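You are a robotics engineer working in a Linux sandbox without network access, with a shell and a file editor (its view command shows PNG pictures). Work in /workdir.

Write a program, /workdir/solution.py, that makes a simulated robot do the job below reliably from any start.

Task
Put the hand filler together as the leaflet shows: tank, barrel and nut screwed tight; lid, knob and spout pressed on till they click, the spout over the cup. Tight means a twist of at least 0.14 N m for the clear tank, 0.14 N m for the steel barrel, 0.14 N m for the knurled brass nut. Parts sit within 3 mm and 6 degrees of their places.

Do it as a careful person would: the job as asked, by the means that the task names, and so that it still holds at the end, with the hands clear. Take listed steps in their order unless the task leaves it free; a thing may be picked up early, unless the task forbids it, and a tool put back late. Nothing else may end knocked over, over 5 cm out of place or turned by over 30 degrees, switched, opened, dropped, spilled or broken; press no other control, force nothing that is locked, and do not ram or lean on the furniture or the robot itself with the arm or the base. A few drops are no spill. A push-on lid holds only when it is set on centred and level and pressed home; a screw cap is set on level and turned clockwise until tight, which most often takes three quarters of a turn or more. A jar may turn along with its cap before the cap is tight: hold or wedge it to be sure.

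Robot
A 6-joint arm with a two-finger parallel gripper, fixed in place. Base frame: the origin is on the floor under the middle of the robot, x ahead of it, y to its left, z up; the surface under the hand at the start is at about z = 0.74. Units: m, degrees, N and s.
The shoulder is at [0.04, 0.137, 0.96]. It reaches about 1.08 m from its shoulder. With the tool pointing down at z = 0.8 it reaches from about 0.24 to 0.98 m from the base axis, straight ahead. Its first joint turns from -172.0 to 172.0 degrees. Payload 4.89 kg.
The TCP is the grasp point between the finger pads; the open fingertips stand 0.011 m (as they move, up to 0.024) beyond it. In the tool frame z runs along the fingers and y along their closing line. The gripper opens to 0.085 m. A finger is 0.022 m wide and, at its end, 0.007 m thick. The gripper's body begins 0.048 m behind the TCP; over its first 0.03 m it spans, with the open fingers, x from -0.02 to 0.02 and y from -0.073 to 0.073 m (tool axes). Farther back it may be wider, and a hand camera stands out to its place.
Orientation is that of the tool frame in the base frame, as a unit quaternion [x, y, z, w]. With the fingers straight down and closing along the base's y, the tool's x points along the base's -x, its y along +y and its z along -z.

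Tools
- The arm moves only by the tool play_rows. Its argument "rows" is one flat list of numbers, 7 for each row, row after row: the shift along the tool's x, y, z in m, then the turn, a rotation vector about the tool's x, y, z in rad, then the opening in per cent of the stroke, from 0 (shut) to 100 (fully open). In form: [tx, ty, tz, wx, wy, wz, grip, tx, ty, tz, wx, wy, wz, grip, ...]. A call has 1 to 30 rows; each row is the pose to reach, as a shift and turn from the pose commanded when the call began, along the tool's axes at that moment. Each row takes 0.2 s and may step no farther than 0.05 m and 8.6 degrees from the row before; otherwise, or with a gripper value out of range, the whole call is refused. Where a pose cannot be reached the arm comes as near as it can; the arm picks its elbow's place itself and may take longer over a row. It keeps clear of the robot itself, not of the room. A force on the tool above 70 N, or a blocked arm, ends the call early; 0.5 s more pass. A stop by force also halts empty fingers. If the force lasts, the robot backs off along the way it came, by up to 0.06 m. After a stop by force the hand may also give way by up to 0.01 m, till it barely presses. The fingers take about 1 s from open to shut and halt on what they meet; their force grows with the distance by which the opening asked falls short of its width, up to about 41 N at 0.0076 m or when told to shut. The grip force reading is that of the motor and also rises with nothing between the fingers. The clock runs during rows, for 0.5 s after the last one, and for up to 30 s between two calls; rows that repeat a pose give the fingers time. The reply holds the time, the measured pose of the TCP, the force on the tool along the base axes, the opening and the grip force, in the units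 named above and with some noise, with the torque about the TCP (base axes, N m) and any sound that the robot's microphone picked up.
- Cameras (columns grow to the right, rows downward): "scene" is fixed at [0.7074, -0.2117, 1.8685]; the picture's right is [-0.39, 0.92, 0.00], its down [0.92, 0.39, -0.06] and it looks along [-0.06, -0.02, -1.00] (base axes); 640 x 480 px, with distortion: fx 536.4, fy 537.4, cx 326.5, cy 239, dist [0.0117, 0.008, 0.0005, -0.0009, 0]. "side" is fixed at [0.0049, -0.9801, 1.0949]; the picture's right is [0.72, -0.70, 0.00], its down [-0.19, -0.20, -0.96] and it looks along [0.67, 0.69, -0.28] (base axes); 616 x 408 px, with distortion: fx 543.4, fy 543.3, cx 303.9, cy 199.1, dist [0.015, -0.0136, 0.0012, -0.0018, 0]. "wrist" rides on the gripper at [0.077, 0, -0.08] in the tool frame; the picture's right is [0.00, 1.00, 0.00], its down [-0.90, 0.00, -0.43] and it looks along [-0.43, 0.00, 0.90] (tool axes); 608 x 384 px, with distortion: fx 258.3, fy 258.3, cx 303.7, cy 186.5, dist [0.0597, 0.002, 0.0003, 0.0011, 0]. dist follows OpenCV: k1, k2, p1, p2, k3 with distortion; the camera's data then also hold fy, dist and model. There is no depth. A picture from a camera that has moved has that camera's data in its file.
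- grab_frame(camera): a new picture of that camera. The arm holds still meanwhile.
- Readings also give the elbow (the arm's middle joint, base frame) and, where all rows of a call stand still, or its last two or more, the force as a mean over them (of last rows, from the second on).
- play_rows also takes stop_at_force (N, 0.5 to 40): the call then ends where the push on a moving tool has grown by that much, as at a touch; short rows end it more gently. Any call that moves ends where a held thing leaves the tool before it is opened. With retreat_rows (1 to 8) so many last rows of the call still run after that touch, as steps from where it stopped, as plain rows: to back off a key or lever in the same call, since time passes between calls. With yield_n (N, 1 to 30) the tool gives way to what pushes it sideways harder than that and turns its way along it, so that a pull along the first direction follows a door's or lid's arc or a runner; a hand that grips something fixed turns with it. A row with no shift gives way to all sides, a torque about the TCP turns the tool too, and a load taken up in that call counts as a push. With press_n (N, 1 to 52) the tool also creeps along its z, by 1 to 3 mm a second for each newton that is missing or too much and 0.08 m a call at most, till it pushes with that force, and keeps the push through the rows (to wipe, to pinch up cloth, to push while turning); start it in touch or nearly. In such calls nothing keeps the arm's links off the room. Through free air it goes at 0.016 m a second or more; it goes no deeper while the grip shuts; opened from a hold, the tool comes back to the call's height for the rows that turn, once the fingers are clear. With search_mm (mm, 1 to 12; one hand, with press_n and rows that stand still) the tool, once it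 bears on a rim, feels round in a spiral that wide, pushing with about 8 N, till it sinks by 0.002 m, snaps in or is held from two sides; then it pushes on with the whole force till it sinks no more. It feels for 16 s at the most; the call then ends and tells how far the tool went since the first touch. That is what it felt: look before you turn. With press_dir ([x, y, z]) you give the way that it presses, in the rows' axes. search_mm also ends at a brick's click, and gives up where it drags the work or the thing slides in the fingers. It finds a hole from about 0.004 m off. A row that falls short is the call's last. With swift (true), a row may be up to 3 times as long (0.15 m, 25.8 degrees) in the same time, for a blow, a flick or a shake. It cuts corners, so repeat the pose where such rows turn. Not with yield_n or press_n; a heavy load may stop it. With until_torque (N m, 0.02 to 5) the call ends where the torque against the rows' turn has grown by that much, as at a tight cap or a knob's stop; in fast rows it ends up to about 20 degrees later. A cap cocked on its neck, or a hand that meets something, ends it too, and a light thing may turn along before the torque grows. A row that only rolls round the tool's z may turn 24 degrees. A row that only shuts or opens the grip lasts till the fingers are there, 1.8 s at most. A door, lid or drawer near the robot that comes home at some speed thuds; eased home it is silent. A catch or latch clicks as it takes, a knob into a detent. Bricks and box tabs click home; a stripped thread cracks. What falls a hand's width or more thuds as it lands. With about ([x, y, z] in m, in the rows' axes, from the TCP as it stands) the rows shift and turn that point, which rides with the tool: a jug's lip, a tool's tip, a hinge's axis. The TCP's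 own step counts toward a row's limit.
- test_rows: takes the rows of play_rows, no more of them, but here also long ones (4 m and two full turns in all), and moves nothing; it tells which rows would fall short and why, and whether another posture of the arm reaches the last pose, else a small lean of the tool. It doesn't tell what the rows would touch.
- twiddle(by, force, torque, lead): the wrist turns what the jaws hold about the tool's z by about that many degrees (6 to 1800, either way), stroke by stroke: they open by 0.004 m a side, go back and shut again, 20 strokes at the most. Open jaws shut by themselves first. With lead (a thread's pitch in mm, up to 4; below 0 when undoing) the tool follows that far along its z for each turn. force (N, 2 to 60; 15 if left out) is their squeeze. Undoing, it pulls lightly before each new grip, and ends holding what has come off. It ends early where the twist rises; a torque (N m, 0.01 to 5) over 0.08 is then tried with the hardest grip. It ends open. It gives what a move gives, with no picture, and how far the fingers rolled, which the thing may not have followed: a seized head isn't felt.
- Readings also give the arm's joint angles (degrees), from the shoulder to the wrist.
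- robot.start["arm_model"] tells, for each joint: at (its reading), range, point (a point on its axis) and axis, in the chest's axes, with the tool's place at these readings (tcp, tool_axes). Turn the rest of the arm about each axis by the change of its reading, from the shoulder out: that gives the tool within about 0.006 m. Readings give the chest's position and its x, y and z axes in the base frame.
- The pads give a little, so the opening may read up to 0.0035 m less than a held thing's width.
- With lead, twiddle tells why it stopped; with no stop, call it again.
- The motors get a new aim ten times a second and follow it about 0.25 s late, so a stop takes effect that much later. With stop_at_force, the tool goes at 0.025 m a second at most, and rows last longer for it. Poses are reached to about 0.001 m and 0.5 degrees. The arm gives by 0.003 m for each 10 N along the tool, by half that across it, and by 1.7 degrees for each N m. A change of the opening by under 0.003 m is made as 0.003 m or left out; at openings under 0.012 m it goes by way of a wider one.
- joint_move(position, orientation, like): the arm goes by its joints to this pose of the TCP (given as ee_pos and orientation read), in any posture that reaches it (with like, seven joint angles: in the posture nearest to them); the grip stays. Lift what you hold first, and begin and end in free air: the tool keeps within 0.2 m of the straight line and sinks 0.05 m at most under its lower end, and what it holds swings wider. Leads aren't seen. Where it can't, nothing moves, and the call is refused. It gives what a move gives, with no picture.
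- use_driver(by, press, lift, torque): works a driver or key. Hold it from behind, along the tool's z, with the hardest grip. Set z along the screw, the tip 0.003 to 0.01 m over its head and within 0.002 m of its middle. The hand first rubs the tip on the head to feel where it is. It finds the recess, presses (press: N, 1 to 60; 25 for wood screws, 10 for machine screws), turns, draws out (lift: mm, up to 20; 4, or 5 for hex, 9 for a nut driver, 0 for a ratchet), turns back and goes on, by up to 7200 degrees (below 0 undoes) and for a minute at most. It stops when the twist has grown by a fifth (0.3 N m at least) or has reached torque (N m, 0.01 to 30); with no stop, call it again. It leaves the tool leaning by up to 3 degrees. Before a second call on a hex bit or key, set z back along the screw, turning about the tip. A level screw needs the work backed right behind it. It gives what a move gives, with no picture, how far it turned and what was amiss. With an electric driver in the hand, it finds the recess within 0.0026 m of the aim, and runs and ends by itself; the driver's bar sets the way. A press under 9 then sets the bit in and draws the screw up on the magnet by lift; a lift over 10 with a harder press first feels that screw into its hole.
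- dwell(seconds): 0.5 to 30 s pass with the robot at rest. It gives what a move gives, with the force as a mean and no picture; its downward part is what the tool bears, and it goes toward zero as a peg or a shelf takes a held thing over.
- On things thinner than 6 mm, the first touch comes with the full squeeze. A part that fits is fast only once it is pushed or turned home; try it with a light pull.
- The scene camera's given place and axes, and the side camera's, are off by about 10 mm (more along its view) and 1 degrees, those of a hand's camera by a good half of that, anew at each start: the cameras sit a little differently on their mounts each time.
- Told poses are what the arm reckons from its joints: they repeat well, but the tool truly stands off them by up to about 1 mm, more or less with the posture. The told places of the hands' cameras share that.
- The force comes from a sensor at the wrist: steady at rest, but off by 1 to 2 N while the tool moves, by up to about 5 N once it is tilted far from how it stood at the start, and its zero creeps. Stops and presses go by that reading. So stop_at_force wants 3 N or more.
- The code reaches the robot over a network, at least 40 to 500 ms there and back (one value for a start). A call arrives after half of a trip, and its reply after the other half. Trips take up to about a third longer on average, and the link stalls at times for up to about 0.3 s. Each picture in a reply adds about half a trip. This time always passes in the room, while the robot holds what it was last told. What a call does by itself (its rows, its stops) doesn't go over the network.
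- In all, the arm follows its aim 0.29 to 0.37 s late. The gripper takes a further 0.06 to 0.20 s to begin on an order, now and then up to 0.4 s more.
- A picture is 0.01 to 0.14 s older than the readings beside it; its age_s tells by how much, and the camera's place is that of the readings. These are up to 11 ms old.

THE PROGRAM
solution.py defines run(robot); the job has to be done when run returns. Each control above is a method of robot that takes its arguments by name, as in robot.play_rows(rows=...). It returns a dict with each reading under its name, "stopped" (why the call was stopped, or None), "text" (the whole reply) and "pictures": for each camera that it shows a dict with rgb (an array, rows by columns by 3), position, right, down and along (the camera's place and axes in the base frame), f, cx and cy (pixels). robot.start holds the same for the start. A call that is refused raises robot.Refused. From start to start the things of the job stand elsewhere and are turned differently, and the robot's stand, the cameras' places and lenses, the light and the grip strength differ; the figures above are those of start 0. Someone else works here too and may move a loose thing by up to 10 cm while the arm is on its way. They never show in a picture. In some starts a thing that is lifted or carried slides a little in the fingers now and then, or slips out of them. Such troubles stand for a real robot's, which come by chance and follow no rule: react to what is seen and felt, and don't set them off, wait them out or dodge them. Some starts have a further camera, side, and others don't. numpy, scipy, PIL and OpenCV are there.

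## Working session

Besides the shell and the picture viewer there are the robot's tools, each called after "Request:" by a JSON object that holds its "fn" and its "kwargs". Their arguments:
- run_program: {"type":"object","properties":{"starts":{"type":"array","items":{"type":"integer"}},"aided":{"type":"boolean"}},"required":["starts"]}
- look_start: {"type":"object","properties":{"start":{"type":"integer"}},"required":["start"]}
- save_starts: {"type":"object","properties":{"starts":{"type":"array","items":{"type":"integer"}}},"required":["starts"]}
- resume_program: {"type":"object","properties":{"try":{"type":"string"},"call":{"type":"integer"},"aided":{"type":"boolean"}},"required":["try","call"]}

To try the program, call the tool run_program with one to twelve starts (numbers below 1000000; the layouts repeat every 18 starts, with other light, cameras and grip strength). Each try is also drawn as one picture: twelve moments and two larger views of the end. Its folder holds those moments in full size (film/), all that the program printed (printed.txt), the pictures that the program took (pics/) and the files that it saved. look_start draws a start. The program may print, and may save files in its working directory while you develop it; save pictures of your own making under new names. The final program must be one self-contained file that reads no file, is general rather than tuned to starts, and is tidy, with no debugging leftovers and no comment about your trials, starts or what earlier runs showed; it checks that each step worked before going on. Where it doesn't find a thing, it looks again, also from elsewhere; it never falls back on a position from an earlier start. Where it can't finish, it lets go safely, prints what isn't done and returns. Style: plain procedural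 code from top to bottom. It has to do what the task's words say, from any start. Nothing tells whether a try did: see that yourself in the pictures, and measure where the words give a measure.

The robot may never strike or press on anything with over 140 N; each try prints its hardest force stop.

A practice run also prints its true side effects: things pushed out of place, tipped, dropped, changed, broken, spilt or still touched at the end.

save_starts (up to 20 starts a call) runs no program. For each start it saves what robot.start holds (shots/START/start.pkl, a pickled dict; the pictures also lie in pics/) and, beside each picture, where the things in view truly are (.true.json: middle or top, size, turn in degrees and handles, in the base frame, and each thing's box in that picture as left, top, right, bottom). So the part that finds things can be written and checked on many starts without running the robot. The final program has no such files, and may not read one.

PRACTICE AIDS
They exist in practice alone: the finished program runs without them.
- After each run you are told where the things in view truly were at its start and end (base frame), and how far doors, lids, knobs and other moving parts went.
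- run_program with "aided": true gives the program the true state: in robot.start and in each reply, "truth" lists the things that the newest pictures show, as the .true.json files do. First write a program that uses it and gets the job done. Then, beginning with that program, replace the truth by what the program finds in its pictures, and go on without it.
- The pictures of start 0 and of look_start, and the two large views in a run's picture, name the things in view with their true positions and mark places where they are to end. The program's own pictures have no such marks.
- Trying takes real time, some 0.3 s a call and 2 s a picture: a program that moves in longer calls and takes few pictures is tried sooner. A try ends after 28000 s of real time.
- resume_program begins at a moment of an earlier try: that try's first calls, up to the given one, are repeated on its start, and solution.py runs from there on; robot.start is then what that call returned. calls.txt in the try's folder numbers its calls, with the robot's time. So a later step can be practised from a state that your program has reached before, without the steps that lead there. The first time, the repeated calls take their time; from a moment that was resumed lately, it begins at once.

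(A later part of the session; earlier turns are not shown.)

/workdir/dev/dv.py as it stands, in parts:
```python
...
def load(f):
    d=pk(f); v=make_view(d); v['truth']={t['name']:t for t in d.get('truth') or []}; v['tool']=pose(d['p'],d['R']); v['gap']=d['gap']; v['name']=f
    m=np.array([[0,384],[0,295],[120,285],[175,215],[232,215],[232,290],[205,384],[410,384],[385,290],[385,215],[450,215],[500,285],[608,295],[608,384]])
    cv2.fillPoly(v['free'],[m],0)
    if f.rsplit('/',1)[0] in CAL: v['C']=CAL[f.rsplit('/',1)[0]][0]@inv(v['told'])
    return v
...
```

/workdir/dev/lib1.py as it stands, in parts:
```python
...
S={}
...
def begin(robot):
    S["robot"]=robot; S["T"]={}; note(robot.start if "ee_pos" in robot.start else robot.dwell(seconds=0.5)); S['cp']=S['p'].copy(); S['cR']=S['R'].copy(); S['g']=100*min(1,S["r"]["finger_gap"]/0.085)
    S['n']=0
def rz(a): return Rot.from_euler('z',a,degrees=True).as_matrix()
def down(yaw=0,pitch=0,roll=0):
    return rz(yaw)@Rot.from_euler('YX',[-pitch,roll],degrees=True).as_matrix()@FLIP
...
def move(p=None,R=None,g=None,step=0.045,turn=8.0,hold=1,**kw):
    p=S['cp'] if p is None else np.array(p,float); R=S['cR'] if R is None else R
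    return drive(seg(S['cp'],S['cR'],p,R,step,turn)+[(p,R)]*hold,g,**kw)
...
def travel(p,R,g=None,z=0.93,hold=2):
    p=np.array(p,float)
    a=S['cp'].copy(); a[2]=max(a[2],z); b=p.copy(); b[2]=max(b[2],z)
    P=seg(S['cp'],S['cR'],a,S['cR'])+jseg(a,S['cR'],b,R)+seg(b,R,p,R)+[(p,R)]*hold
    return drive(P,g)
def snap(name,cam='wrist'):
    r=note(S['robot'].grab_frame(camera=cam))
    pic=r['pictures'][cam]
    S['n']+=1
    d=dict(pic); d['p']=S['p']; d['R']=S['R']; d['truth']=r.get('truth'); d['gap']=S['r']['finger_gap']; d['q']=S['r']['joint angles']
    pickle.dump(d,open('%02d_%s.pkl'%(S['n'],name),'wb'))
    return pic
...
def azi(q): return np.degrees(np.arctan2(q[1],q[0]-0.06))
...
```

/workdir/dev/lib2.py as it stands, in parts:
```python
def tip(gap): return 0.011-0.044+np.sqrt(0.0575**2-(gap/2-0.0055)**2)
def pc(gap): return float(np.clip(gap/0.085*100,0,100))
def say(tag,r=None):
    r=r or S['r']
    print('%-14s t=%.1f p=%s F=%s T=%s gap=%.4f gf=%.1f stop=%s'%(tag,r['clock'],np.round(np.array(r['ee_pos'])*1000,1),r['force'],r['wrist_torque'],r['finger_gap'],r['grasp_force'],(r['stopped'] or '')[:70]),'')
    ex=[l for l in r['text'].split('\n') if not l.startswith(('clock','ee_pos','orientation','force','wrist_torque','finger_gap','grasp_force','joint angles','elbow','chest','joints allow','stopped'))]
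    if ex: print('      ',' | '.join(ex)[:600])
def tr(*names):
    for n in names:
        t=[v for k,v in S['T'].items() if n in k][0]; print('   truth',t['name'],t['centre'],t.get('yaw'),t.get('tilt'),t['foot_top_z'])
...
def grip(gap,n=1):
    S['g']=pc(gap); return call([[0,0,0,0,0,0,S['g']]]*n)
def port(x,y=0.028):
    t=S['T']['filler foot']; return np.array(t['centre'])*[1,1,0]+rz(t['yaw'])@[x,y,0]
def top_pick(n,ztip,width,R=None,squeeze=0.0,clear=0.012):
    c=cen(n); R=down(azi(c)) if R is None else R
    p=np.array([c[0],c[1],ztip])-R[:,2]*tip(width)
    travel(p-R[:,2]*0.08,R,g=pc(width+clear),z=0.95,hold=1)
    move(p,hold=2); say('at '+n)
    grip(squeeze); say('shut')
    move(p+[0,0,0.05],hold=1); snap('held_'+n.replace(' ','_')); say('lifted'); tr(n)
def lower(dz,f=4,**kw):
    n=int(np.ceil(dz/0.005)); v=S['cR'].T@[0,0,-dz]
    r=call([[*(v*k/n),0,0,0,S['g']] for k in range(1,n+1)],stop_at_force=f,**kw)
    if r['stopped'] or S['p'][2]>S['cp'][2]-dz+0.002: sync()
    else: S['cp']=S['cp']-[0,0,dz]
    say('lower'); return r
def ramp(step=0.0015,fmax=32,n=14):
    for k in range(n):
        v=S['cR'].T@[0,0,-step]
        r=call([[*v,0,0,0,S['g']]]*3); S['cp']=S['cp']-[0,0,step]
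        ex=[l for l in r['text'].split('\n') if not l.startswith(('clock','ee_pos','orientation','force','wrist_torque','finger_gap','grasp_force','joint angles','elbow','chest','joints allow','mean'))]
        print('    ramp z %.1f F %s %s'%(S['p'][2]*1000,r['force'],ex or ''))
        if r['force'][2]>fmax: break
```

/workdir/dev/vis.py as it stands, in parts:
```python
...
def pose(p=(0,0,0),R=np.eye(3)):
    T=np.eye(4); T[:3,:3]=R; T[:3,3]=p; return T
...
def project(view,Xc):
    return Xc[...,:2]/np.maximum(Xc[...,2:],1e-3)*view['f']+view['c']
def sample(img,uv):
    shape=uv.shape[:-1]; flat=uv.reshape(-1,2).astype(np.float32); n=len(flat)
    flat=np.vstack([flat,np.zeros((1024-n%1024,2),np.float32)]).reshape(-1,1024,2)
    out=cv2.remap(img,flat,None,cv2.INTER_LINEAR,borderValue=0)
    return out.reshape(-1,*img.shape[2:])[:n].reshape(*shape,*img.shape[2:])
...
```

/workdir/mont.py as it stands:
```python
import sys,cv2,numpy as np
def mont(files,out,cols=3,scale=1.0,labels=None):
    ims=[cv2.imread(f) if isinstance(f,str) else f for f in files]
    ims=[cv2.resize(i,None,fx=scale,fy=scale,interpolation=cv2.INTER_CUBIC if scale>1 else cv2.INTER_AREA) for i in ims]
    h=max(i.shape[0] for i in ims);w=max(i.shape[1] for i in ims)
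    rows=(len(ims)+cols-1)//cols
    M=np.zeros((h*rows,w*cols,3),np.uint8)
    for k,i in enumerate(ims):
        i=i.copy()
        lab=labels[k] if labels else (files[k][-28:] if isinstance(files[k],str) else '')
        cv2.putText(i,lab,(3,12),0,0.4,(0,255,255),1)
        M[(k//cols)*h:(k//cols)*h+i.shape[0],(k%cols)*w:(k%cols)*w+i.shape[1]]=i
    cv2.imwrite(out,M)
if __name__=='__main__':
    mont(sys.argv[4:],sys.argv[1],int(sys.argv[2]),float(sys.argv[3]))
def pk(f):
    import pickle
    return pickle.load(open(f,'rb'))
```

Request:
{"fn": "resume_program", "kwargs": {"try": "015_start10", "call": 118, "aided": true}}

```text
start 10: the program ran to its end; ended at 433 s after 39 calls; force stops 0; side effects: none; picture: runs/016_start10/film.png
truly, at the start (base frame, m): filler foot middle [0.584, -0.194, 0.766], turned 5.0 degrees; yellow valve middle [0.516, 0.084, 0.755], turned -40.0 degrees; blue valve middle [0.507, -0.572, 0.755], turned -2.0 degrees; green strainer middle [0.739, 0.085, 0.776], turned 16.0 degrees; brass spring middle [0.756, -0.61, 0.765], turned -58.0 degrees; piston middle [0.724, -0.479, 0.789], turned -92.0 degrees; red stop ring middle [0.64, -0.62, 0.746], turned -48.0 degrees; orange drip cup middle [0.649, 0.008, 0.764], turned -126.0 degrees; clear tank middle [0.715, 0.156, 0.788], turned -94.0 degrees; black tank lid middle [0.588, 0.105, 0.759], turned -62.0 degrees; steel barrel middle [0.741, -0.434, 0.763], turned -176.0 degrees; knurled brass nut middle [0.474, -0.372, 0.748], turned -153.0 degrees; black palm knob middle [0.562, -0.52, 0.757], turned 113.0 degrees; white spout middle [0.695, -0.558, 0.768], turned -92.0 degrees; filler fittings board middle [0.639, -0.475, 0.755], turned -92.0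 degrees
truly, at the end (base frame, m): filler foot middle [0.584, -0.194, 0.766], turned 5.0 degrees; blue valve middle [0.653, -0.16, 0.792], turned 36.0 degrees; green strainer middle [0.51, -0.173, 0.836], turned -12.0 degrees; piston middle [0.581, -0.166, 0.867], turned -78.0 degrees; red stop ring middle [0.64, -0.62, 0.746], turned -48.0 degrees; orange drip cup middle [0.649, 0.008, 0.764], turned -126.0 degrees; clear tank middle [0.51, -0.173, 0.825], turned 60.0 degrees; black tank lid middle [0.51, -0.173, 0.873], turned -95.0 degrees; steel barrel middle [0.582, -0.166, 0.821], turned 93.0 degrees; knurled brass nut middle [0.582, -0.166, 0.857], turned 83.0 degrees; black palm knob middle [0.562, -0.52, 0.757], turned 113.0 degrees; white spout middle [0.695, -0.558, 0.768], turned -92.0 degrees; filler parts board middle [0.641, 0.095, 0.749], turned -94.0 degrees; hand filler leaflet middle [0.917, -0.157, 0.873], turned -91.0 degrees; filler fittings board middle [0.639, -0.475, 0.755], turned -92.0 degrees
]
shut           t=323.7 p=[588.2 105.1 784.6] F=[-0.2, -0.8, -0.4] T=[0.05, -0.04, 0.02] gap=0.0160 gf=28.0 stop= 
       mean force: [-0.24, -0.88, -0.44]
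lifted         t=325.1 p=[587.9 105.2 834.5] F=[-0.2, -0.7, -1.0] T=[0.08, -0.04, 0.02] gap=0.0160 gf=28.5 stop= 
   truth black tank lid [0.587, 0.105, 0.809] -62.0 0 [0.796, 0.822]
   truth black tank lid [0.51, -0.172, 0.884] -95.0 0 [0.871, 0.898]
lower          t=330.6 p=[ 510.3 -172.6  898.9] F=[0.9, -0.9, -2.2] T=[0.03, -0.04, 0.04] gap=0.0160 gf=28.6 stop=stopped in row 4: the force on the tool changed by as much as was aske 
       heard: snap
   truth black tank lid [0.51, -0.173, 0.873] -95.0 0 [0.86, 0.886]
    ramp z 898.9 F [0.3, -0.6, -0.4] 
    ramp z 898.9 F [-0.6, -0.1, 5.1] 
    ramp z 898.9 F [1.6, -0.3, 6.9] 
    ramp z 898.9 F [-1.9, 1.1, 12.3] 
    ramp z 898.9 F [0.1, 1.0, 14.3] 
    ramp z 898.9 F [-3.6, 2.0, 19.6] 
    ramp z 898.7 F [-1.5, 1.8, 21.1] 
    ramp z 897.4 F [-1.8, 2.0, 23.5] 
    ramp z 897.4 F [-2.9, 2.5, 26.5] 
    ramp z 897.4 F [-3.2, 3.1, 29.0] 
    ramp z 897.3 F [-4.0, 3.5, 33.8] 
   truth black tank lid [0.51, -0.173, 0.873] -95.0 0 [0.86, 0.886]
   truth black tank lid [0.51, -0.173, 0.873] -95.0 0 [0.86, 0.886]
at nut         t=354.1 p=[ 474.5 -371.3  767.3] F=[-0.1, -0.5, 0.1] T=[0.05, -0.01, 0.03] gap=0.0496 gf=0.1 stop= 
       mean force: [0.12, -1.13, -0.64]
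shut           t=355.5 p=[ 474.5 -371.4  767.5] F=[0.1, -0.3, 0.0] T=[0.05, 0.0, 0.02] gap=0.0378 gf=28.9 stop= 
       mean force: [-0.03, -0.7, 0.04]
lifted         t=356.9 p=[ 474.3 -371.2  817.1] F=[0.0, -0.7, -1.6] T=[0.08, -0.01, 0.03] gap=0.0378 gf=28.6 stop= 
   truth knurled brass nut [0.474, -0.371, 0.798] -153.0 0 [0.79, 0.806]
   truth knurled brass nut [0.581, -0.165, 0.92] -98.0 0 [0.912, 0.929]
lower          t=364.4 p=[ 581.7 -166.6  884.3] F=[0.7, -2.0, -0.6] T=[0.12, -0.01, 0.02] gap=0.0371 gf=29.0 stop=stopped in row 14: the force on the tool changed by as much as was ask 
   truth knurled brass nut [0.582, -0.166, 0.865] -97.0 0 [0.857, 0.873]
   truth piston [0.581, -0.166, 0.867] -74.0 0 [0.826, 0.908]
twiddle        t=431.0 p=[ 582.  -166.5  878.2] F=[0.0, -0.7, -0.9] T=[0.09, 0.02, 0.02] gap=0.0563 gf=0.1 stop=the twist at the wrist rose to the torque asked for 
       mean force: [-0.01, -0.68, -0.84] | fingers rolled: 862.0 | strokes: 7
   truth knurled brass nut [0.582, -0.166, 0.857] 83.0 0 [0.849, 0.865]
   truth piston [0.581, -0.166, 0.867] -78.0 0 [0.826, 0.908]
```

```bash
cd /workdir; sed -i "s/    if ex: print('      ',' | '.join(ex)\[:600\])/    ex=[l for l in ex if not l.startswith('mean')]\n    if ex: print('      ',' | '.join(ex)[:600])/" dev/lib2.py; cat > exp.py <<'E'
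def run(robot):
    begin(robot)
    snap('s','scene'); snap('s','side')
    top_pick('red',0.740+0.003,0.024,R=down(-92+90))
    q=port(0); R=down(azi(q)+30)
    travel(q+[0,0,0.908+0.003+0.004+tip(0.024)],R,z=0.99); snap('over'); tr('red')
    lower(0.055); snap('in'); tr('red','piston')
    grip(0.034); move(S['cp']+[0,0,0.08]); snap('after'); tr('red')
    top_pick('knob',0.746+0.008,0.034)
    q=port(0); R=down(azi(q)+30)
    travel(q+[0,0,0.908+0.008+0.003+tip(0.034)],R,z=0.99); snap('over'); tr('knob')
    ramp(0.002,25,30); snap('in'); tr('knob','piston')
    grip(0.044); move(S['cp']+[0,0,0.08]); snap('after'); tr('knob','piston')
E
cat dev/kin.py dev/lib1.py dev/lib2.py exp.py > solution.py; tail -1 runs/016_start10/calls.txt
```

```text
157 432.6 s grab_frame
```

Request:
{"fn": "resume_program", "kwargs": {"try": "016_start10", "call": 157, "aided": true}}

```text
start 10: the program ran to its end; ended at 493 s after 39 calls; force stops 0; side effects: none; picture: runs/017_start10/film.png
truly, at the start (base frame, m): filler foot middle [0.584, -0.194, 0.766], turned 5.0 degrees; yellow valve middle [0.516, 0.084, 0.755], turned -40.0 degrees; blue valve middle [0.507, -0.572, 0.755], turned -2.0 degrees; green strainer middle [0.739, 0.085, 0.776], turned 16.0 degrees; brass spring middle [0.756, -0.61, 0.765], turned -58.0 degrees; piston middle [0.724, -0.479, 0.789], turned -92.0 degrees; red stop ring middle [0.64, -0.62, 0.746], turned -48.0 degrees; orange drip cup middle [0.649, 0.008, 0.764], turned -126.0 degrees; clear tank middle [0.715, 0.156, 0.788], turned -94.0 degrees; black tank lid middle [0.588, 0.105, 0.759], turned -62.0 degrees; steel barrel middle [0.741, -0.434, 0.763], turned -176.0 degrees; knurled brass nut middle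 [0.474, -0.372, 0.748], turned -153.0 degrees; black palm knob middle [0.562, -0.52, 0.757], turned 113.0 degrees; white spout middle [0.695, -0.558, 0.768], turned -92.0 degrees; filler fittings board middle [0.639, -0.475, 0.755], turned -92.0 degrees
truly, at the end (base frame, m): filler foot middle [0.584, -0.194, 0.766], turned 5.0 degrees; blue valve middle [0.653, -0.16, 0.792], turned 36.0 degrees; green strainer middle [0.51, -0.173, 0.836], turned -12.0 degrees; piston middle [0.582, -0.166, 0.867], turned -76.0 degrees; red stop ring middle [0.638, -0.629, 0.746], turned 43.0 degrees; orange drip cup middle [0.649, 0.008, 0.764], turned -126.0 degrees; clear tank middle [0.51, -0.173, 0.825], turned 60.0 degrees; black tank lid middle [0.51, -0.173, 0.873], turned -95.0 degrees; steel barrel middle [0.582, -0.166, 0.821], turned 93.0 degrees; knurled brass nut middle [0.582, -0.166, 0.857], turned 83.0 degrees; black palm knob middle [0.582, -0.166, 0.907], turned 176.0 degrees; white spout middle [0.694, -0.558, 0.768], turned -94.0 degrees; filler parts board middle [0.641, 0.095, 0.749], turned -94.0 degrees; hand filler leaflet middle [0.917, -0.157, 0.873], turned -91.0 degrees; filler fittings board middle [0.637, -0.477, 0.755], turned -92.0 degrees
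at red         t=439.8 p=[ 641.1 -619.8  768.7] F=[-1.3, -0.3, 3.1] T=[0.2, -0.08, 0.03] gap=0.0365 gf=0.5 stop= 
shut           t=445.6 p=[ 641.9 -619.   769.6] F=[0.0, 2.3, 4.5] T=[0.15, -0.03, -0.1] gap=0.0272 gf=28.0 stop= 
lifted         t=447.0 p=[ 640.7 -620.   816.6] F=[-0.6, -0.9, -0.6] T=[0.1, -0.07, 0.01] gap=0.0000 gf=23.5 stop= 
   truth red stop ring [0.638, -0.629, 0.746] 43.0 180 [0.74, 0.752]
   truth red stop ring [0.638, -0.629, 0.746] 43.0 180 [0.74, 0.752]
lower          t=453.4 p=[ 582.2 -166.3  932.2] F=[-0.2, -0.5, 0.9] T=[0.05, -0.02, 0.02] gap=0.0000 gf=19.3 stop=stopped in row 4: the force on the tool changed by as much as was aske 
   truth red stop ring [0.638, -0.629, 0.746] 43.0 180 [0.74, 0.752]
   truth piston [0.581, -0.166, 0.867] -78.0 0 [0.826, 0.908]
   truth red stop ring [0.638, -0.629, 0.746] 43.0 180 [0.74, 0.752]
at knob        t=462.1 p=[ 561.2 -524.1  777.4] F=[0.5, -0.9, -0.6] T=[0.11, 0.06, 0.03] gap=0.0461 gf=0.0 stop= 
shut           t=463.5 p=[ 561.2 -524.1  777.5] F=[0.3, -1.1, -0.5] T=[0.12, 0.04, 0.02] gap=0.0333 gf=28.8 stop= 
lifted         t=464.9 p=[ 561.1 -523.9  827.8] F=[0.1, -0.6, -1.2] T=[0.06, 0.01, -0.01] gap=0.0333 gf=28.6 stop= 
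   truth black palm knob [0.561, -0.523, 0.807] 114.0 0 [0.796, 0.818]
   truth black palm knob [0.58, -0.166, 0.921] 173.0 0 [0.91, 0.932]
    ramp z 940.0 F [-0.5, -0.6, -0.6] 
    ramp z 937.7 F [-0.3, -0.9, -0.7] 
    ramp z 935.7 F [0.1, -0.5, -0.3] 
    ramp z 933.7 F [-0.1, -0.8, -0.6] 
    ramp z 931.6 F [0.2, -0.4, -0.4] 
    ramp z 929.6 F [0.0, -0.9, -0.6] 
    ramp z 929.0 F [-0.3, -0.5, 2.3] 
    ramp z 928.7 F [-0.5, -0.5, 6.1] 
    ramp z 928.5 F [-0.8, -0.3, 10.9] 
    ramp z 928.4 F [-0.7, -0.4, 13.3] 
    ramp z 927.4 F [0.0, -0.4, 16.1] 
    ramp z 926.3 F [0.3, -0.4, 18.7] ['heard: snap']
    ramp z 926.3 F [-0.4, -0.7, 22.1] 
    ramp z 926.1 F [-0.2, -0.2, 26.1] 
   truth black palm knob [0.582, -0.167, 0.907] 176.0 0 [0.896, 0.918]
   truth piston [0.582, -0.167, 0.867] -76.0 0 [0.826, 0.908]
   truth black palm knob [0.582, -0.166, 0.907] 176.0 0 [0.896, 0.918]
   truth piston [0.582, -0.166, 0.867] -76.0 0 [0.826, 0.908]
```

```bash
cd /workdir; cat > exp.py <<'E'
def run(robot):
    begin(robot)
    snap('s','scene'); snap('s','side')
    top_pick('cup',0.746+0.036-0.016,0.040)
    q=port(0.072,-0.034); R=down(5+90-180)
    travel(q+[0,0,0.752+0.020+0.004+tip(0.04)],R,z=0.97); snap('over'); tr('cup')
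    lower(0.02); snap('in'); tr('cup')
    grip(0.05); move(S['cp']+[0,0,0.08]); snap('after'); tr('cup')
    t=S['T']['white spout']; c=np.array(t['centre'])+rz(t['yaw'])@[0,0.0255,0]; c[2]=0.746+0.032
    R=down(t['yaw']+90,20); p=c-R[:,2]*(tip(0.03)-0.011)
    travel(p-R[:,2]*0.07,R,g=pc(0.042),z=0.97); move(p,hold=2); say('at'); grip(0); say('shut'); move(p+[0,0,0.05]); snap('held'); tr('spout')
    dyaw=5-t['yaw']; R=rz(dyaw)@R; q=port(0.072)+[0,0,0.802+0.032+0.004]; p=q-R[:,2]*(tip(0.03)-0.011)
    travel(p,R,z=0.97); snap('over'); tr('spout')
    ramp(0.002,25,30); snap('in'); tr('spout')
    grip(0.044); move(S['cp']+[0,0,0.15]); snap('after'); tr('spout')
E
cat dev/kin.py dev/lib1.py dev/lib2.py exp.py > solution.py; tail -1 runs/017_start10/calls.txt
```

```text
196 492.7 s grab_frame
```

Request:
{"fn": "resume_program", "kwargs": {"try": "017_start10", "call": 196, "aided": true}}

```text
start 10: the program ran to its end; ended at 555 s after 44 calls; force stops 0; side effects: none; picture: runs/018_start10/film.png
truly, at the start (base frame, m): filler foot middle [0.584, -0.194, 0.766], turned 5.0 degrees; yellow valve middle [0.516, 0.084, 0.755], turned -40.0 degrees; blue valve middle [0.507, -0.572, 0.755], turned -2.0 degrees; green strainer middle [0.739, 0.085, 0.776], turned 16.0 degrees; brass spring middle [0.756, -0.61, 0.765], turned -58.0 degrees; piston middle [0.724, -0.479, 0.789], turned -92.0 degrees; red stop ring middle [0.64, -0.62, 0.746], turned -48.0 degrees; orange drip cup middle [0.649, 0.008, 0.764], turned -126.0 degrees; clear tank middle [0.715, 0.156, 0.788], turned -94.0 degrees; black tank lid middle [0.588, 0.105, 0.759], turned -62.0 degrees; steel barrel middle [0.741, -0.434, 0.763], turned -176.0 degrees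; knurled brass nut middle [0.474, -0.372, 0.748], turned -153.0 degrees; black palm knob middle [0.562, -0.52, 0.757], turned 113.0 degrees; white spout middle [0.695, -0.558, 0.768], turned -92.0 degrees; filler fittings board middle [0.639, -0.475, 0.755], turned -92.0 degrees
truly, at the end (base frame, m): filler foot middle [0.584, -0.194, 0.766], turned 5.0 degrees; blue valve middle [0.653, -0.16, 0.792], turned 36.0 degrees; green strainer middle [0.51, -0.173, 0.836], turned -12.0 degrees; piston middle [0.582, -0.166, 0.867], turned -76.0 degrees; red stop ring middle [0.638, -0.629, 0.746], turned 43.0 degrees; orange drip cup middle [0.658, -0.221, 0.765], turned 148.0 degrees; clear tank middle [0.51, -0.173, 0.825], turned 60.0 degrees; black tank lid middle [0.51, -0.173, 0.873], turned -95.0 degrees; steel barrel middle [0.582, -0.166, 0.821], turned 93.0 degrees; knurled brass nut middle [0.582, -0.166, 0.857], turned 83.0 degrees; black palm knob middle [0.582, -0.166, 0.907], turned 176.0 degrees; white spout middle [0.656, -0.185, 0.805], turned 5.0 degrees; hand filler leaflet middle [0.917, -0.157, 0.873], turned -91.0 degrees; filler parts board middle [0.641, 0.095, 0.749], turned -94.0 degrees; filler fittings board middle [0.637, -0.477, 0.755], turned -92.0 degrees
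at cup         t=497.5 p=[649.5   7.9 788.5] F=[-0.1, -1.1, -0.3] T=[0.13, -0.01, 0.02] gap=0.0518 gf=0.0 stop= 
shut           t=498.9 p=[649.5   7.9 788.9] F=[-0.8, -0.6, 2.4] T=[0.09, 0.0, 0.01] gap=0.0390 gf=28.0 stop= 
lifted         t=500.2 p=[649.5   8.  837.9] F=[-0.1, -0.7, -0.6] T=[0.08, -0.02, 0.0] gap=0.0390 gf=28.5 stop= 
   truth orange drip cup [0.649, 0.008, 0.813] -126.0 0 [0.795, 0.832]
   truth orange drip cup [0.658, -0.222, 0.774] 148.0 0 [0.755, 0.792]
lower          t=506.8 p=[ 658.8 -221.7  789.7] F=[0.1, -1.2, 0.0] T=[0.09, -0.04, 0.03] gap=0.0390 gf=28.6 stop=stopped in row 4: the force on the tool changed by as much as was aske 
   truth orange drip cup [0.658, -0.222, 0.765] 148.0 0 [0.747, 0.783]
   truth orange drip cup [0.658, -0.222, 0.765] 148.0 0 [0.747, 0.783]
at             t=516.0 p=[ 714.9 -559.   788.3] F=[-0.4, -0.8, -0.4] T=[0.08, -0.07, 0.08] gap=0.0419 gf=0.0 stop= 
shut           t=517.8 p=[ 714.8 -559.2  788.4] F=[-0.5, -1.5, -0.2] T=[0.09, -0.06, 0.09] gap=0.0301 gf=28.9 stop= 
   truth white spout [0.694, -0.558, 0.818] -94.0 1 [0.795, 0.841]
   truth white spout [0.655, -0.184, 0.83] 5.0 1 [0.807, 0.853]
    ramp z 847.8 F [-0.2, -1.1, -0.9] 
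    ramp z 846.0 F [0.1, -0.7, -1.2] 
    ramp z 844.1 F [0.0, -0.8, -0.8] 
    ramp z 841.8 F [0.1, -1.4, -1.1] 
    ramp z 839.6 F [-0.1, -1.2, -0.9] 
    ramp z 837.9 F [0.4, -1.1, -1.2] 
    ramp z 835.9 F [-0.1, -1.0, -0.9] 
    ramp z 833.7 F [-0.1, -1.1, -1.1] 
    ramp z 832.0 F [0.5, -1.3, -0.8] 
    ramp z 830.2 F [0.8, -2.2, -0.9] 
    ramp z 828.1 F [0.1, -1.1, -1.1] 
    ramp z 825.8 F [0.6, -2.0, -1.1] 
    ramp z 825.5 F [-0.2, -3.2, 3.4] 
    ramp z 825.4 F [0.7, -1.5, 5.9] 
    ramp z 825.3 F [-1.3, -1.9, 10.9] 
    ramp z 824.1 F [0.7, -1.6, 14.6] ['heard: snap']
    ramp z 824.1 F [-0.7, -1.1, 18.4] 
    ramp z 824.0 F [-1.8, -0.2, 23.1] 
    ramp z 823.9 F [-3.0, 0.4, 27.7] 
   truth white spout [0.656, -0.185, 0.805] 5.0 0 [0.782, 0.827]
   truth white spout [0.656, -0.185, 0.805] 5.0 0 [0.782, 0.827]
```

```bash
cd /workdir
python - <<'E'
import glob,cv2
from mont import *
fs=sorted(glob.glob('runs/01[4-8]_start10/0[23]_s.pkl'))
ims=[pk(f)['rgb'][:,:,::-1] for f in fs]; ims=[i for i in ims if i.shape[0]==408]
mont(ims[:4],'v/a.png',2,1.5)
fs=sorted(glob.glob('runs/007_start38/0[1-7]*.pkl'))+sorted(glob.glob('runs/008_start45/0[24]*.pkl'))
mont([pk(f)['rgb'][:,:,::-1] for f in fs],'v/b.png',3,1.0)
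E
```

```text
(no output)
```

View /workdir/v/a.png

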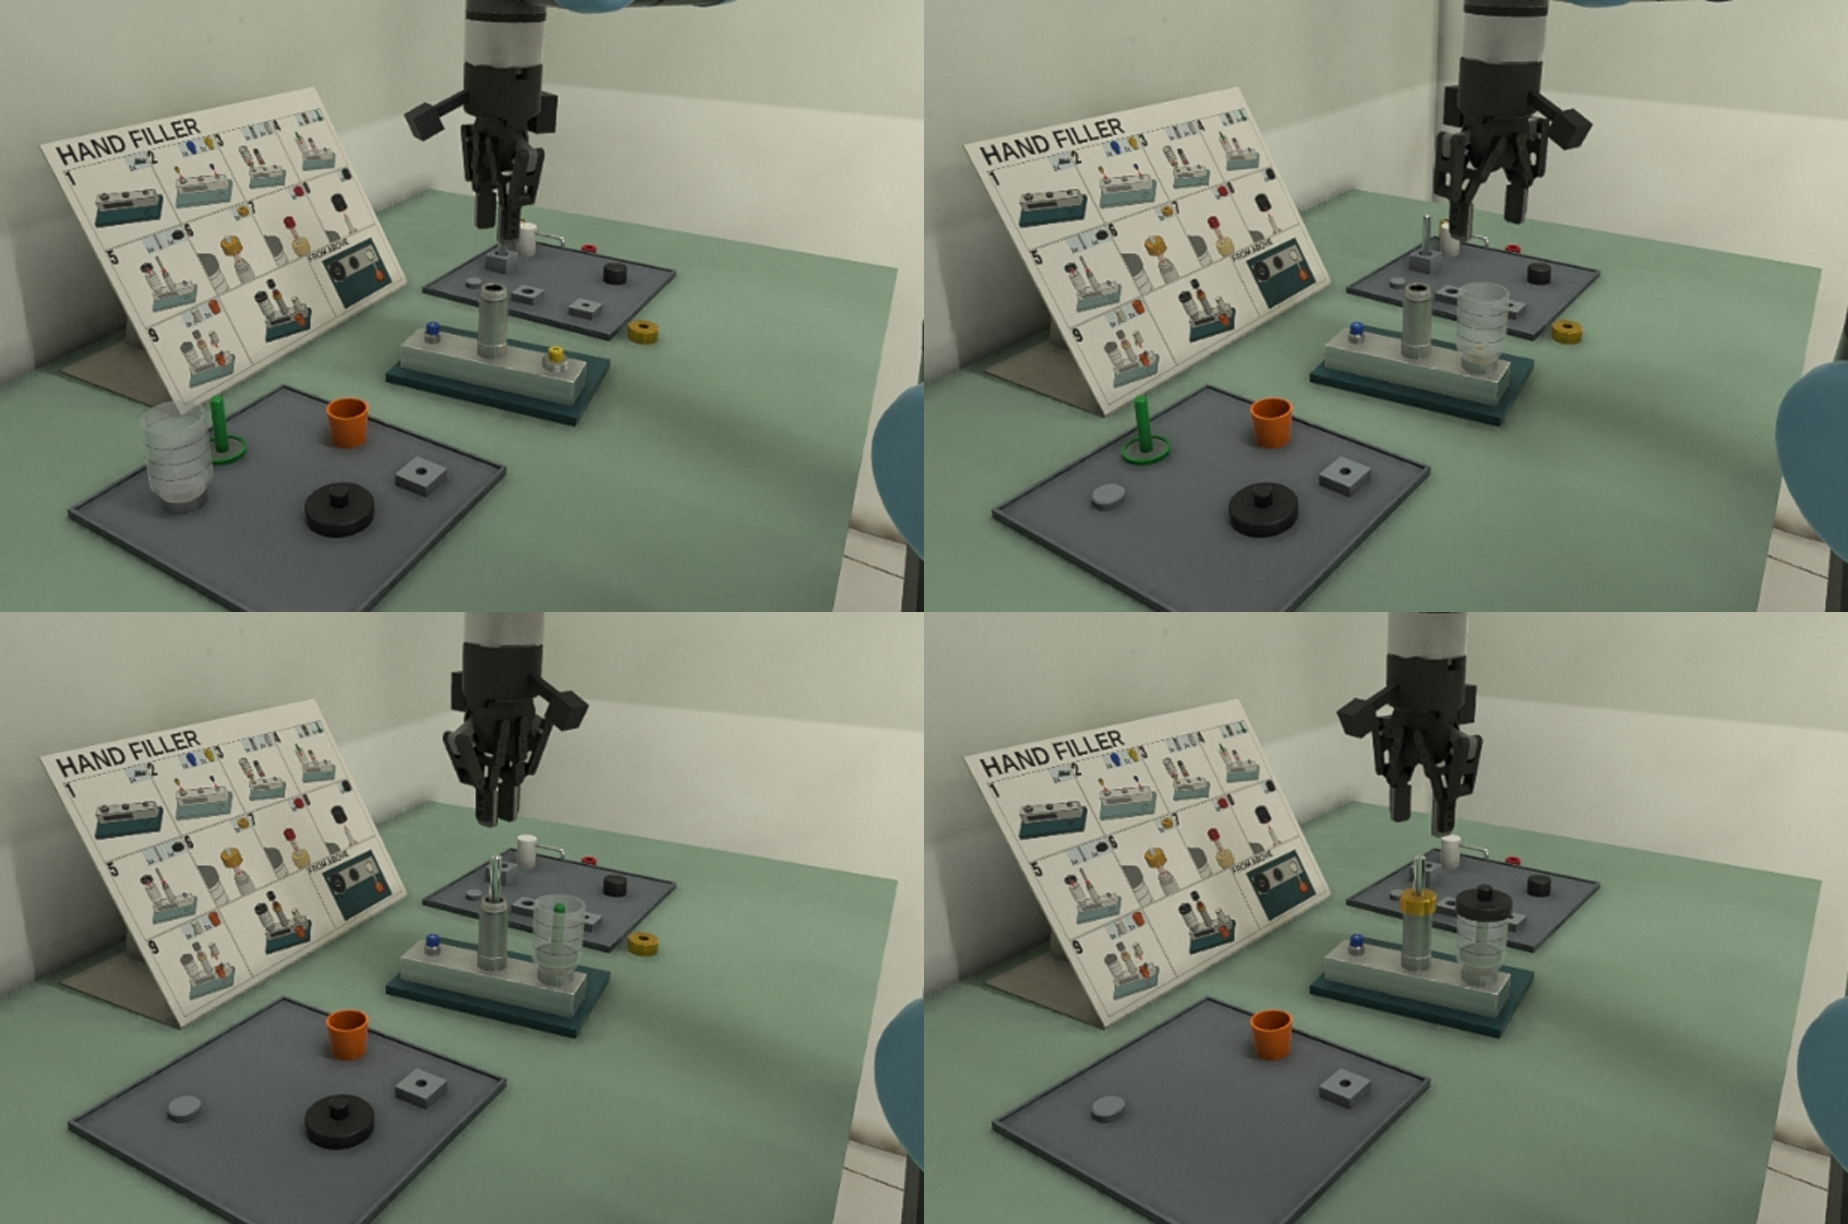

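View /workdir/v/b.png

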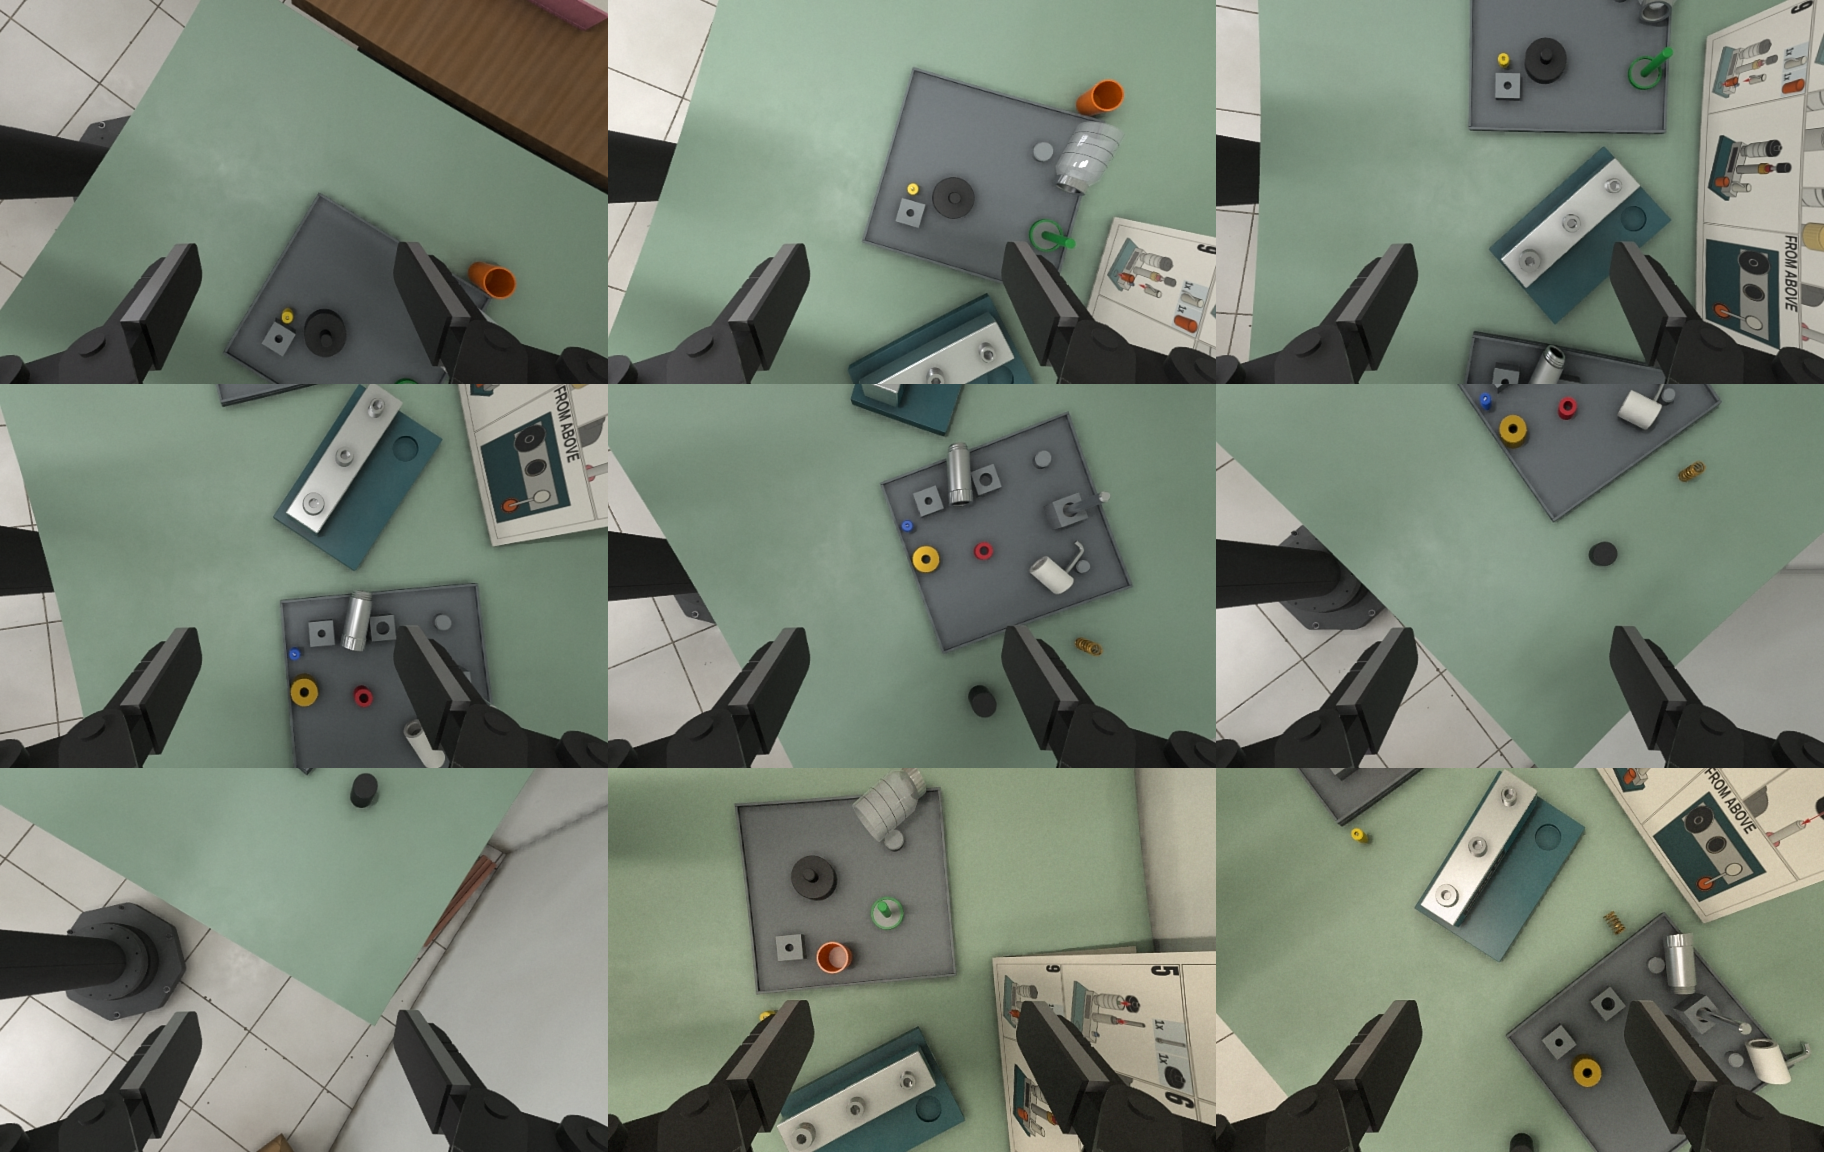

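```bash
cd /workdir; python - <<'E'
import json,glob,numpy as np,pickle
az=lambda q: np.degrees(np.arctan2(q[1],q[0]-.06))
for s in range(36):
    T={}
    for f in glob.glob(f'shots/{s}/pics/*.true.json'):
        d=json.load(open(f))
        for t in (d if isinstance(d,list) else d.get('things',d)): T[t['name']]=t
    st=pickle.load(open(f'shots/{s}/start.pkl','rb')); p=st['pictures']['scene']
    o,a=np.array(p['position']),np.array(p['along']); q=o+a*(0.74-o[2])/a[2]
    A=[az(t['centre']) for n,t in T.items() if 'board' not in n and 'leaf' not in n]
    L=T.get('hand filler leaflet'); f=T.get('filler foot')
    print(s,'look az %.0f r %.2f'%(az(q),np.hypot(q[0]-.06,q[1])),'foot',f and round(az(f['centre'])),'parts %.0f..%.0f'%(min(A),max(A)),'leaf',L and (round(az(L['centre'])),L['yaw']+90),'hand az %.0f r %.2f z %.2f'%(az(st['ee_pos']),np.hypot(st['ee_pos'][0]-.06,st['ee_pos'][1]),st['ee_pos'][2]),np.round(st['joint angles']), [ (n[7:10],round(az(t['centre'])),t['yaw']+90) for n,t in T.items() if 'board' in n])
E
```

```text
0 look az -22 r 0.63 foot -27 parts -57..9 leaf None hand az 24 r 0.50 z 1.04 [  8.   1.   0. 104. 105.  90.   8.] [('par', 2, -3.0)]
1 look az 65 r 0.63 foot 66 parts 31..95 leaf None hand az 20 r 0.50 z 1.03 [  5.   1.   0. 105. 106.  90.   5.] []
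2 look az 37 r 0.77 foot 41 parts 3..69 leaf None hand az 59 r 0.41 z 1.06 [ 40. -13.   0. 114. 101.  90.  40.] []
3 look az 57 r 0.71 foot 60 parts 34..99 leaf None hand az 100 r 0.52 z 1.05 [ 85.   2.   0. 102. 104.  90.  85.] [('par', 93, 86.0)]
4 look az -24 r 0.52 foot -28 parts -62..19 leaf None hand az -37 r 0.59 z 1.03 [-50.  13.   0.  92. 105.  90. -50.] [('fit', -44, -1.0)]
5 look az -31 r 0.55 foot -24 parts -51..13 leaf (-17, -2.0) hand az -13 r 0.52 z 1.04 [-28.   4.   0. 101. 105.  90. -28.] [('par', 4, 3.0)]
6 look az 63 r 0.57 foot 67 parts 35..92 leaf None hand az 105 r 0.49 z 1.08 [ 89.  -2.   0. 102. 100.  90.  89.] [('par', 90, 90.0)]
7 look az -29 r 0.72 foot -28 parts -58..7 leaf None hand az -29 r 0.56 z 1.00 [-42.  10.   0. 100. 110.  90. -42.] [('par', -3, 5.0)]
8 look az -18 r 0.59 foot -20 parts -54..29 leaf None hand az -49 r 0.52 z 1.08 [-64.   2.   0.  97.  99.  90. -64.] [('fit', -42, 0.0)]
9 look az -28 r 0.67 foot -28 parts -61..8 leaf None hand az 2 r 0.57 z 1.10 [-11.   9.   0.  87.  96.  90. -11.] [('par', 0, -3.0)]
10 look az -26 r 0.61 foot -20 parts -52..13 leaf None hand az -54 r 0.42 z 1.00 [-73. -10.   0. 120. 110.  90. -73.] [('fit', -39, -2.0)]
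11 look az -26 r 0.63 foot -25 parts -58..1 leaf None hand az -69 r 0.54 z 1.09 [-84.   4.   0.  93.  97.  90. -84.] []
12 look az -11 r 0.48 foot -20 parts -61..19 leaf None hand az -47 r 0.45 z 1.00 [-65.  -5.   0. 117. 112.  90. -65.] [('fit', -40, 0.0)]
13 look az 20 r 0.63 foot 23 parts -14..58 leaf None hand az 11 r 0.50 z 1.00 [ -4.   2.   0. 109. 112.  90.  -4.] [('par', 47, 47.0)]
14 look az -22 r 0.74 foot -22 parts -46..11 leaf None hand az 22 r 0.51 z 1.08 [ 6.  1.  0. 98. 99. 90.  6.] [('par', 4, -18.0)]
15 look az -30 r 0.62 foot -21 parts -57..18 leaf None hand az 4 r 0.48 z 1.10 [-13.  -4.   0. 101.  97.  90. -13.] [('par', 11, 0.0)]
16 look az 62 r 0.60 foot 60 parts 35..98 leaf None hand az 20 r 0.51 z 1.00 [  5.   4.   0. 107. 111.  90.   5.] []
17 look az -27 r 0.64 foot -27 parts -60..3 leaf None hand az -74 r 0.63 z 1.02 [-87.  18.   0.  87. 105.  90. -87.] []
18 look az -27 r 0.62 foot -27 parts -57..9 leaf None hand az 10 r 0.55 z 1.06 [ -4.   6.   0.  96. 102.  90.  -4.] [('par', 2, -3.0)]
19 look az 60 r 0.68 foot 66 parts 31..95 leaf None hand az 82 r 0.46 z 1.08 [ 65.  -6.   0. 105.  99.  90.  65.] [('par', 94, 90.0)]
20 look az 40 r 0.74 foot 41 parts 3..69 leaf None hand az 19 r 0.51 z 1.05 [  4.   2.   0. 102. 104.  90.   4.] [('fit', 20, 36.0)]
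21 look az 59 r 0.68 foot 60 parts 34..99 leaf None hand az 88 r 0.43 z 1.08 [ 70. -11.   0. 109.  98.  90.  70.] [('par', 93, 86.0)]
22 look az -27 r 0.64 foot -28 parts -62..19 leaf None hand az 0 r 0.50 z 1.05 [-15.   0.   0. 104. 104.  90. -15.] [('par', 8, 12.0)]
23 look az -31 r 0.53 foot -24 parts -51..13 leaf None hand az -41 r 0.38 z 0.99 [-62. -15.   0. 125. 110.  90. -62.] []
24 look az 67 r 0.64 foot 67 parts 35..92 leaf None hand az 47 r 0.49 z 1.05 [ 31.  -2.   0. 105. 104.  90.  31.] []
25 look az -31 r 0.60 foot -28 parts -58..7 leaf None hand az -26 r 0.49 z 1.09 [-42.  -3.   0. 101.  98.  90. -42.] [('par', -3, 5.0)]
26 look az -21 r 0.58 foot -20 parts -54..29 leaf None hand az -26 r 0.44 z 1.03 [-44.  -7.   0. 114. 106.  90. -43.] [('par', 8, 2.0)]
27 look az -33 r 0.62 foot -28 parts -61..8 leaf None hand az -27 r 0.44 z 1.07 [-45.  -9.   0. 109. 100.  90. -45.] [('par', 0, -3.0)]
28 look az -27 r 0.66 foot -20 parts -52..13 leaf (-10, -1.0) hand az 6 r 0.50 z 0.99 [ -9.   3.   0. 110. 112.  90.  -9.] [('par', 9, -4.0)]
29 look az -27 r 0.69 foot -25 parts -58..1 leaf None hand az -61 r 0.56 z 1.00 [-75.  10.   0. 100. 110.  90. -75.] []
30 look az -13 r 0.55 foot -20 parts -61..19 leaf None hand az -68 r 0.41 z 1.01 [-87. -12.   0. 121. 109.  90. -87.] []
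31 look az 20 r 0.62 foot 23 parts -14..58 leaf None hand az -5 r 0.50 z 1.00 [-21.   3.   0. 109. 111.  90. -21.] []
32 look az -21 r 0.68 foot -22 parts -46..11 leaf None hand az 4 r 0.56 z 0.99 [-10.  10.   0. 101. 111.  90. -10.] [('par', 4, -18.0)]
33 look az -32 r 0.53 foot -21 parts -57..18 leaf None hand az 5 r 0.57 z 1.07 [ -9.   9.   0.  90. 100.  90.  -9.] [('par', 11, 0.0)]
34 look az 65 r 0.54 foot 59 parts 35..98 leaf (70, 87.0) hand az 74 r 0.57 z 1.03 [ 61.  11.   0.  95. 106.  90.  61.] [('par', 88, 94.0)]
35 look az -31 r 0.69 foot -27 parts -60..3 leaf None hand az -6 r 0.50 z 1.09 [-22.  -1.   0.  99.  98.  90. -22.] [('par', -1, 6.0)]
```

```bash
cd /workdir; cat > t5.py <<'E'
from dev.dv import *
out=[]
for n in ('filler parts board','filler fittings board'):
  for z in (0.748,0.757):
    acc=[]
    for d in sorted(CAL):
        V=[load(f) for f in sorted(glob.glob(d+'/*survey.pkl'))]
        t=[v['truth'][n] for v in V if n in v['truth']][0]
        if z==0.748: print(n,t['centre'],t['yaw'],t['size'])
        B=pose([*t['centre'][:2],z],rz(t['yaw']))
        g=np.mgrid[0.16:-0.16:-0.0004,-0.16:0.16:0.0004]; X=put(B,np.stack([g[1],g[0],0*g[0]],-1))
        best=min(V,key=lambda v:np.linalg.norm(v['told'][:2,3]-B[:2,3])) 
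        uv=project(best,put(best['C'],X)); im=sample(best['rgb'],uv); im[sample(best['free'],uv)<0.5]=np.nan
        acc.append(im/np.nanmedian(im[200:600,200:600])*110)
    im=np.nanmedian(acc,0); im=np.clip(np.nan_to_num(im)*1.3,0,255).astype(np.uint8)[:,:,::-1].copy()
    for k in range(-15,16,5):
        cv2.line(im,(400+k*25,0),(400+k*25,800),(0,200,255),1); cv2.line(im,(0,400+k*25),(800,400+k*25),(0,200,255),1)
    out.append(im)
mont(out,'v/a.png',2)
E
python t5.py 2>&1 | grep -v Warn | awk 'NR%6==1'
```

```text
filler parts board [0.641, 0.095, 0.749] -94.0 [0.26, 0.28, 0.018]
filler parts board [0.667, -0.027, 0.749] -85.0 [0.26, 0.28, 0.018]
filler parts board [0.592, 0.115, 0.749] -101.0 [0.26, 0.28, 0.018]
filler fittings board [0.639, -0.475, 0.755] -92.0 [0.26, 0.28, 0.03]
filler fittings board [0.657, -0.683, 0.755] -101.0 [0.26, 0.28, 0.03]
filler fittings board [0.633, -0.475, 0.755] -90.0 [0.26, 0.28, 0.03]
```

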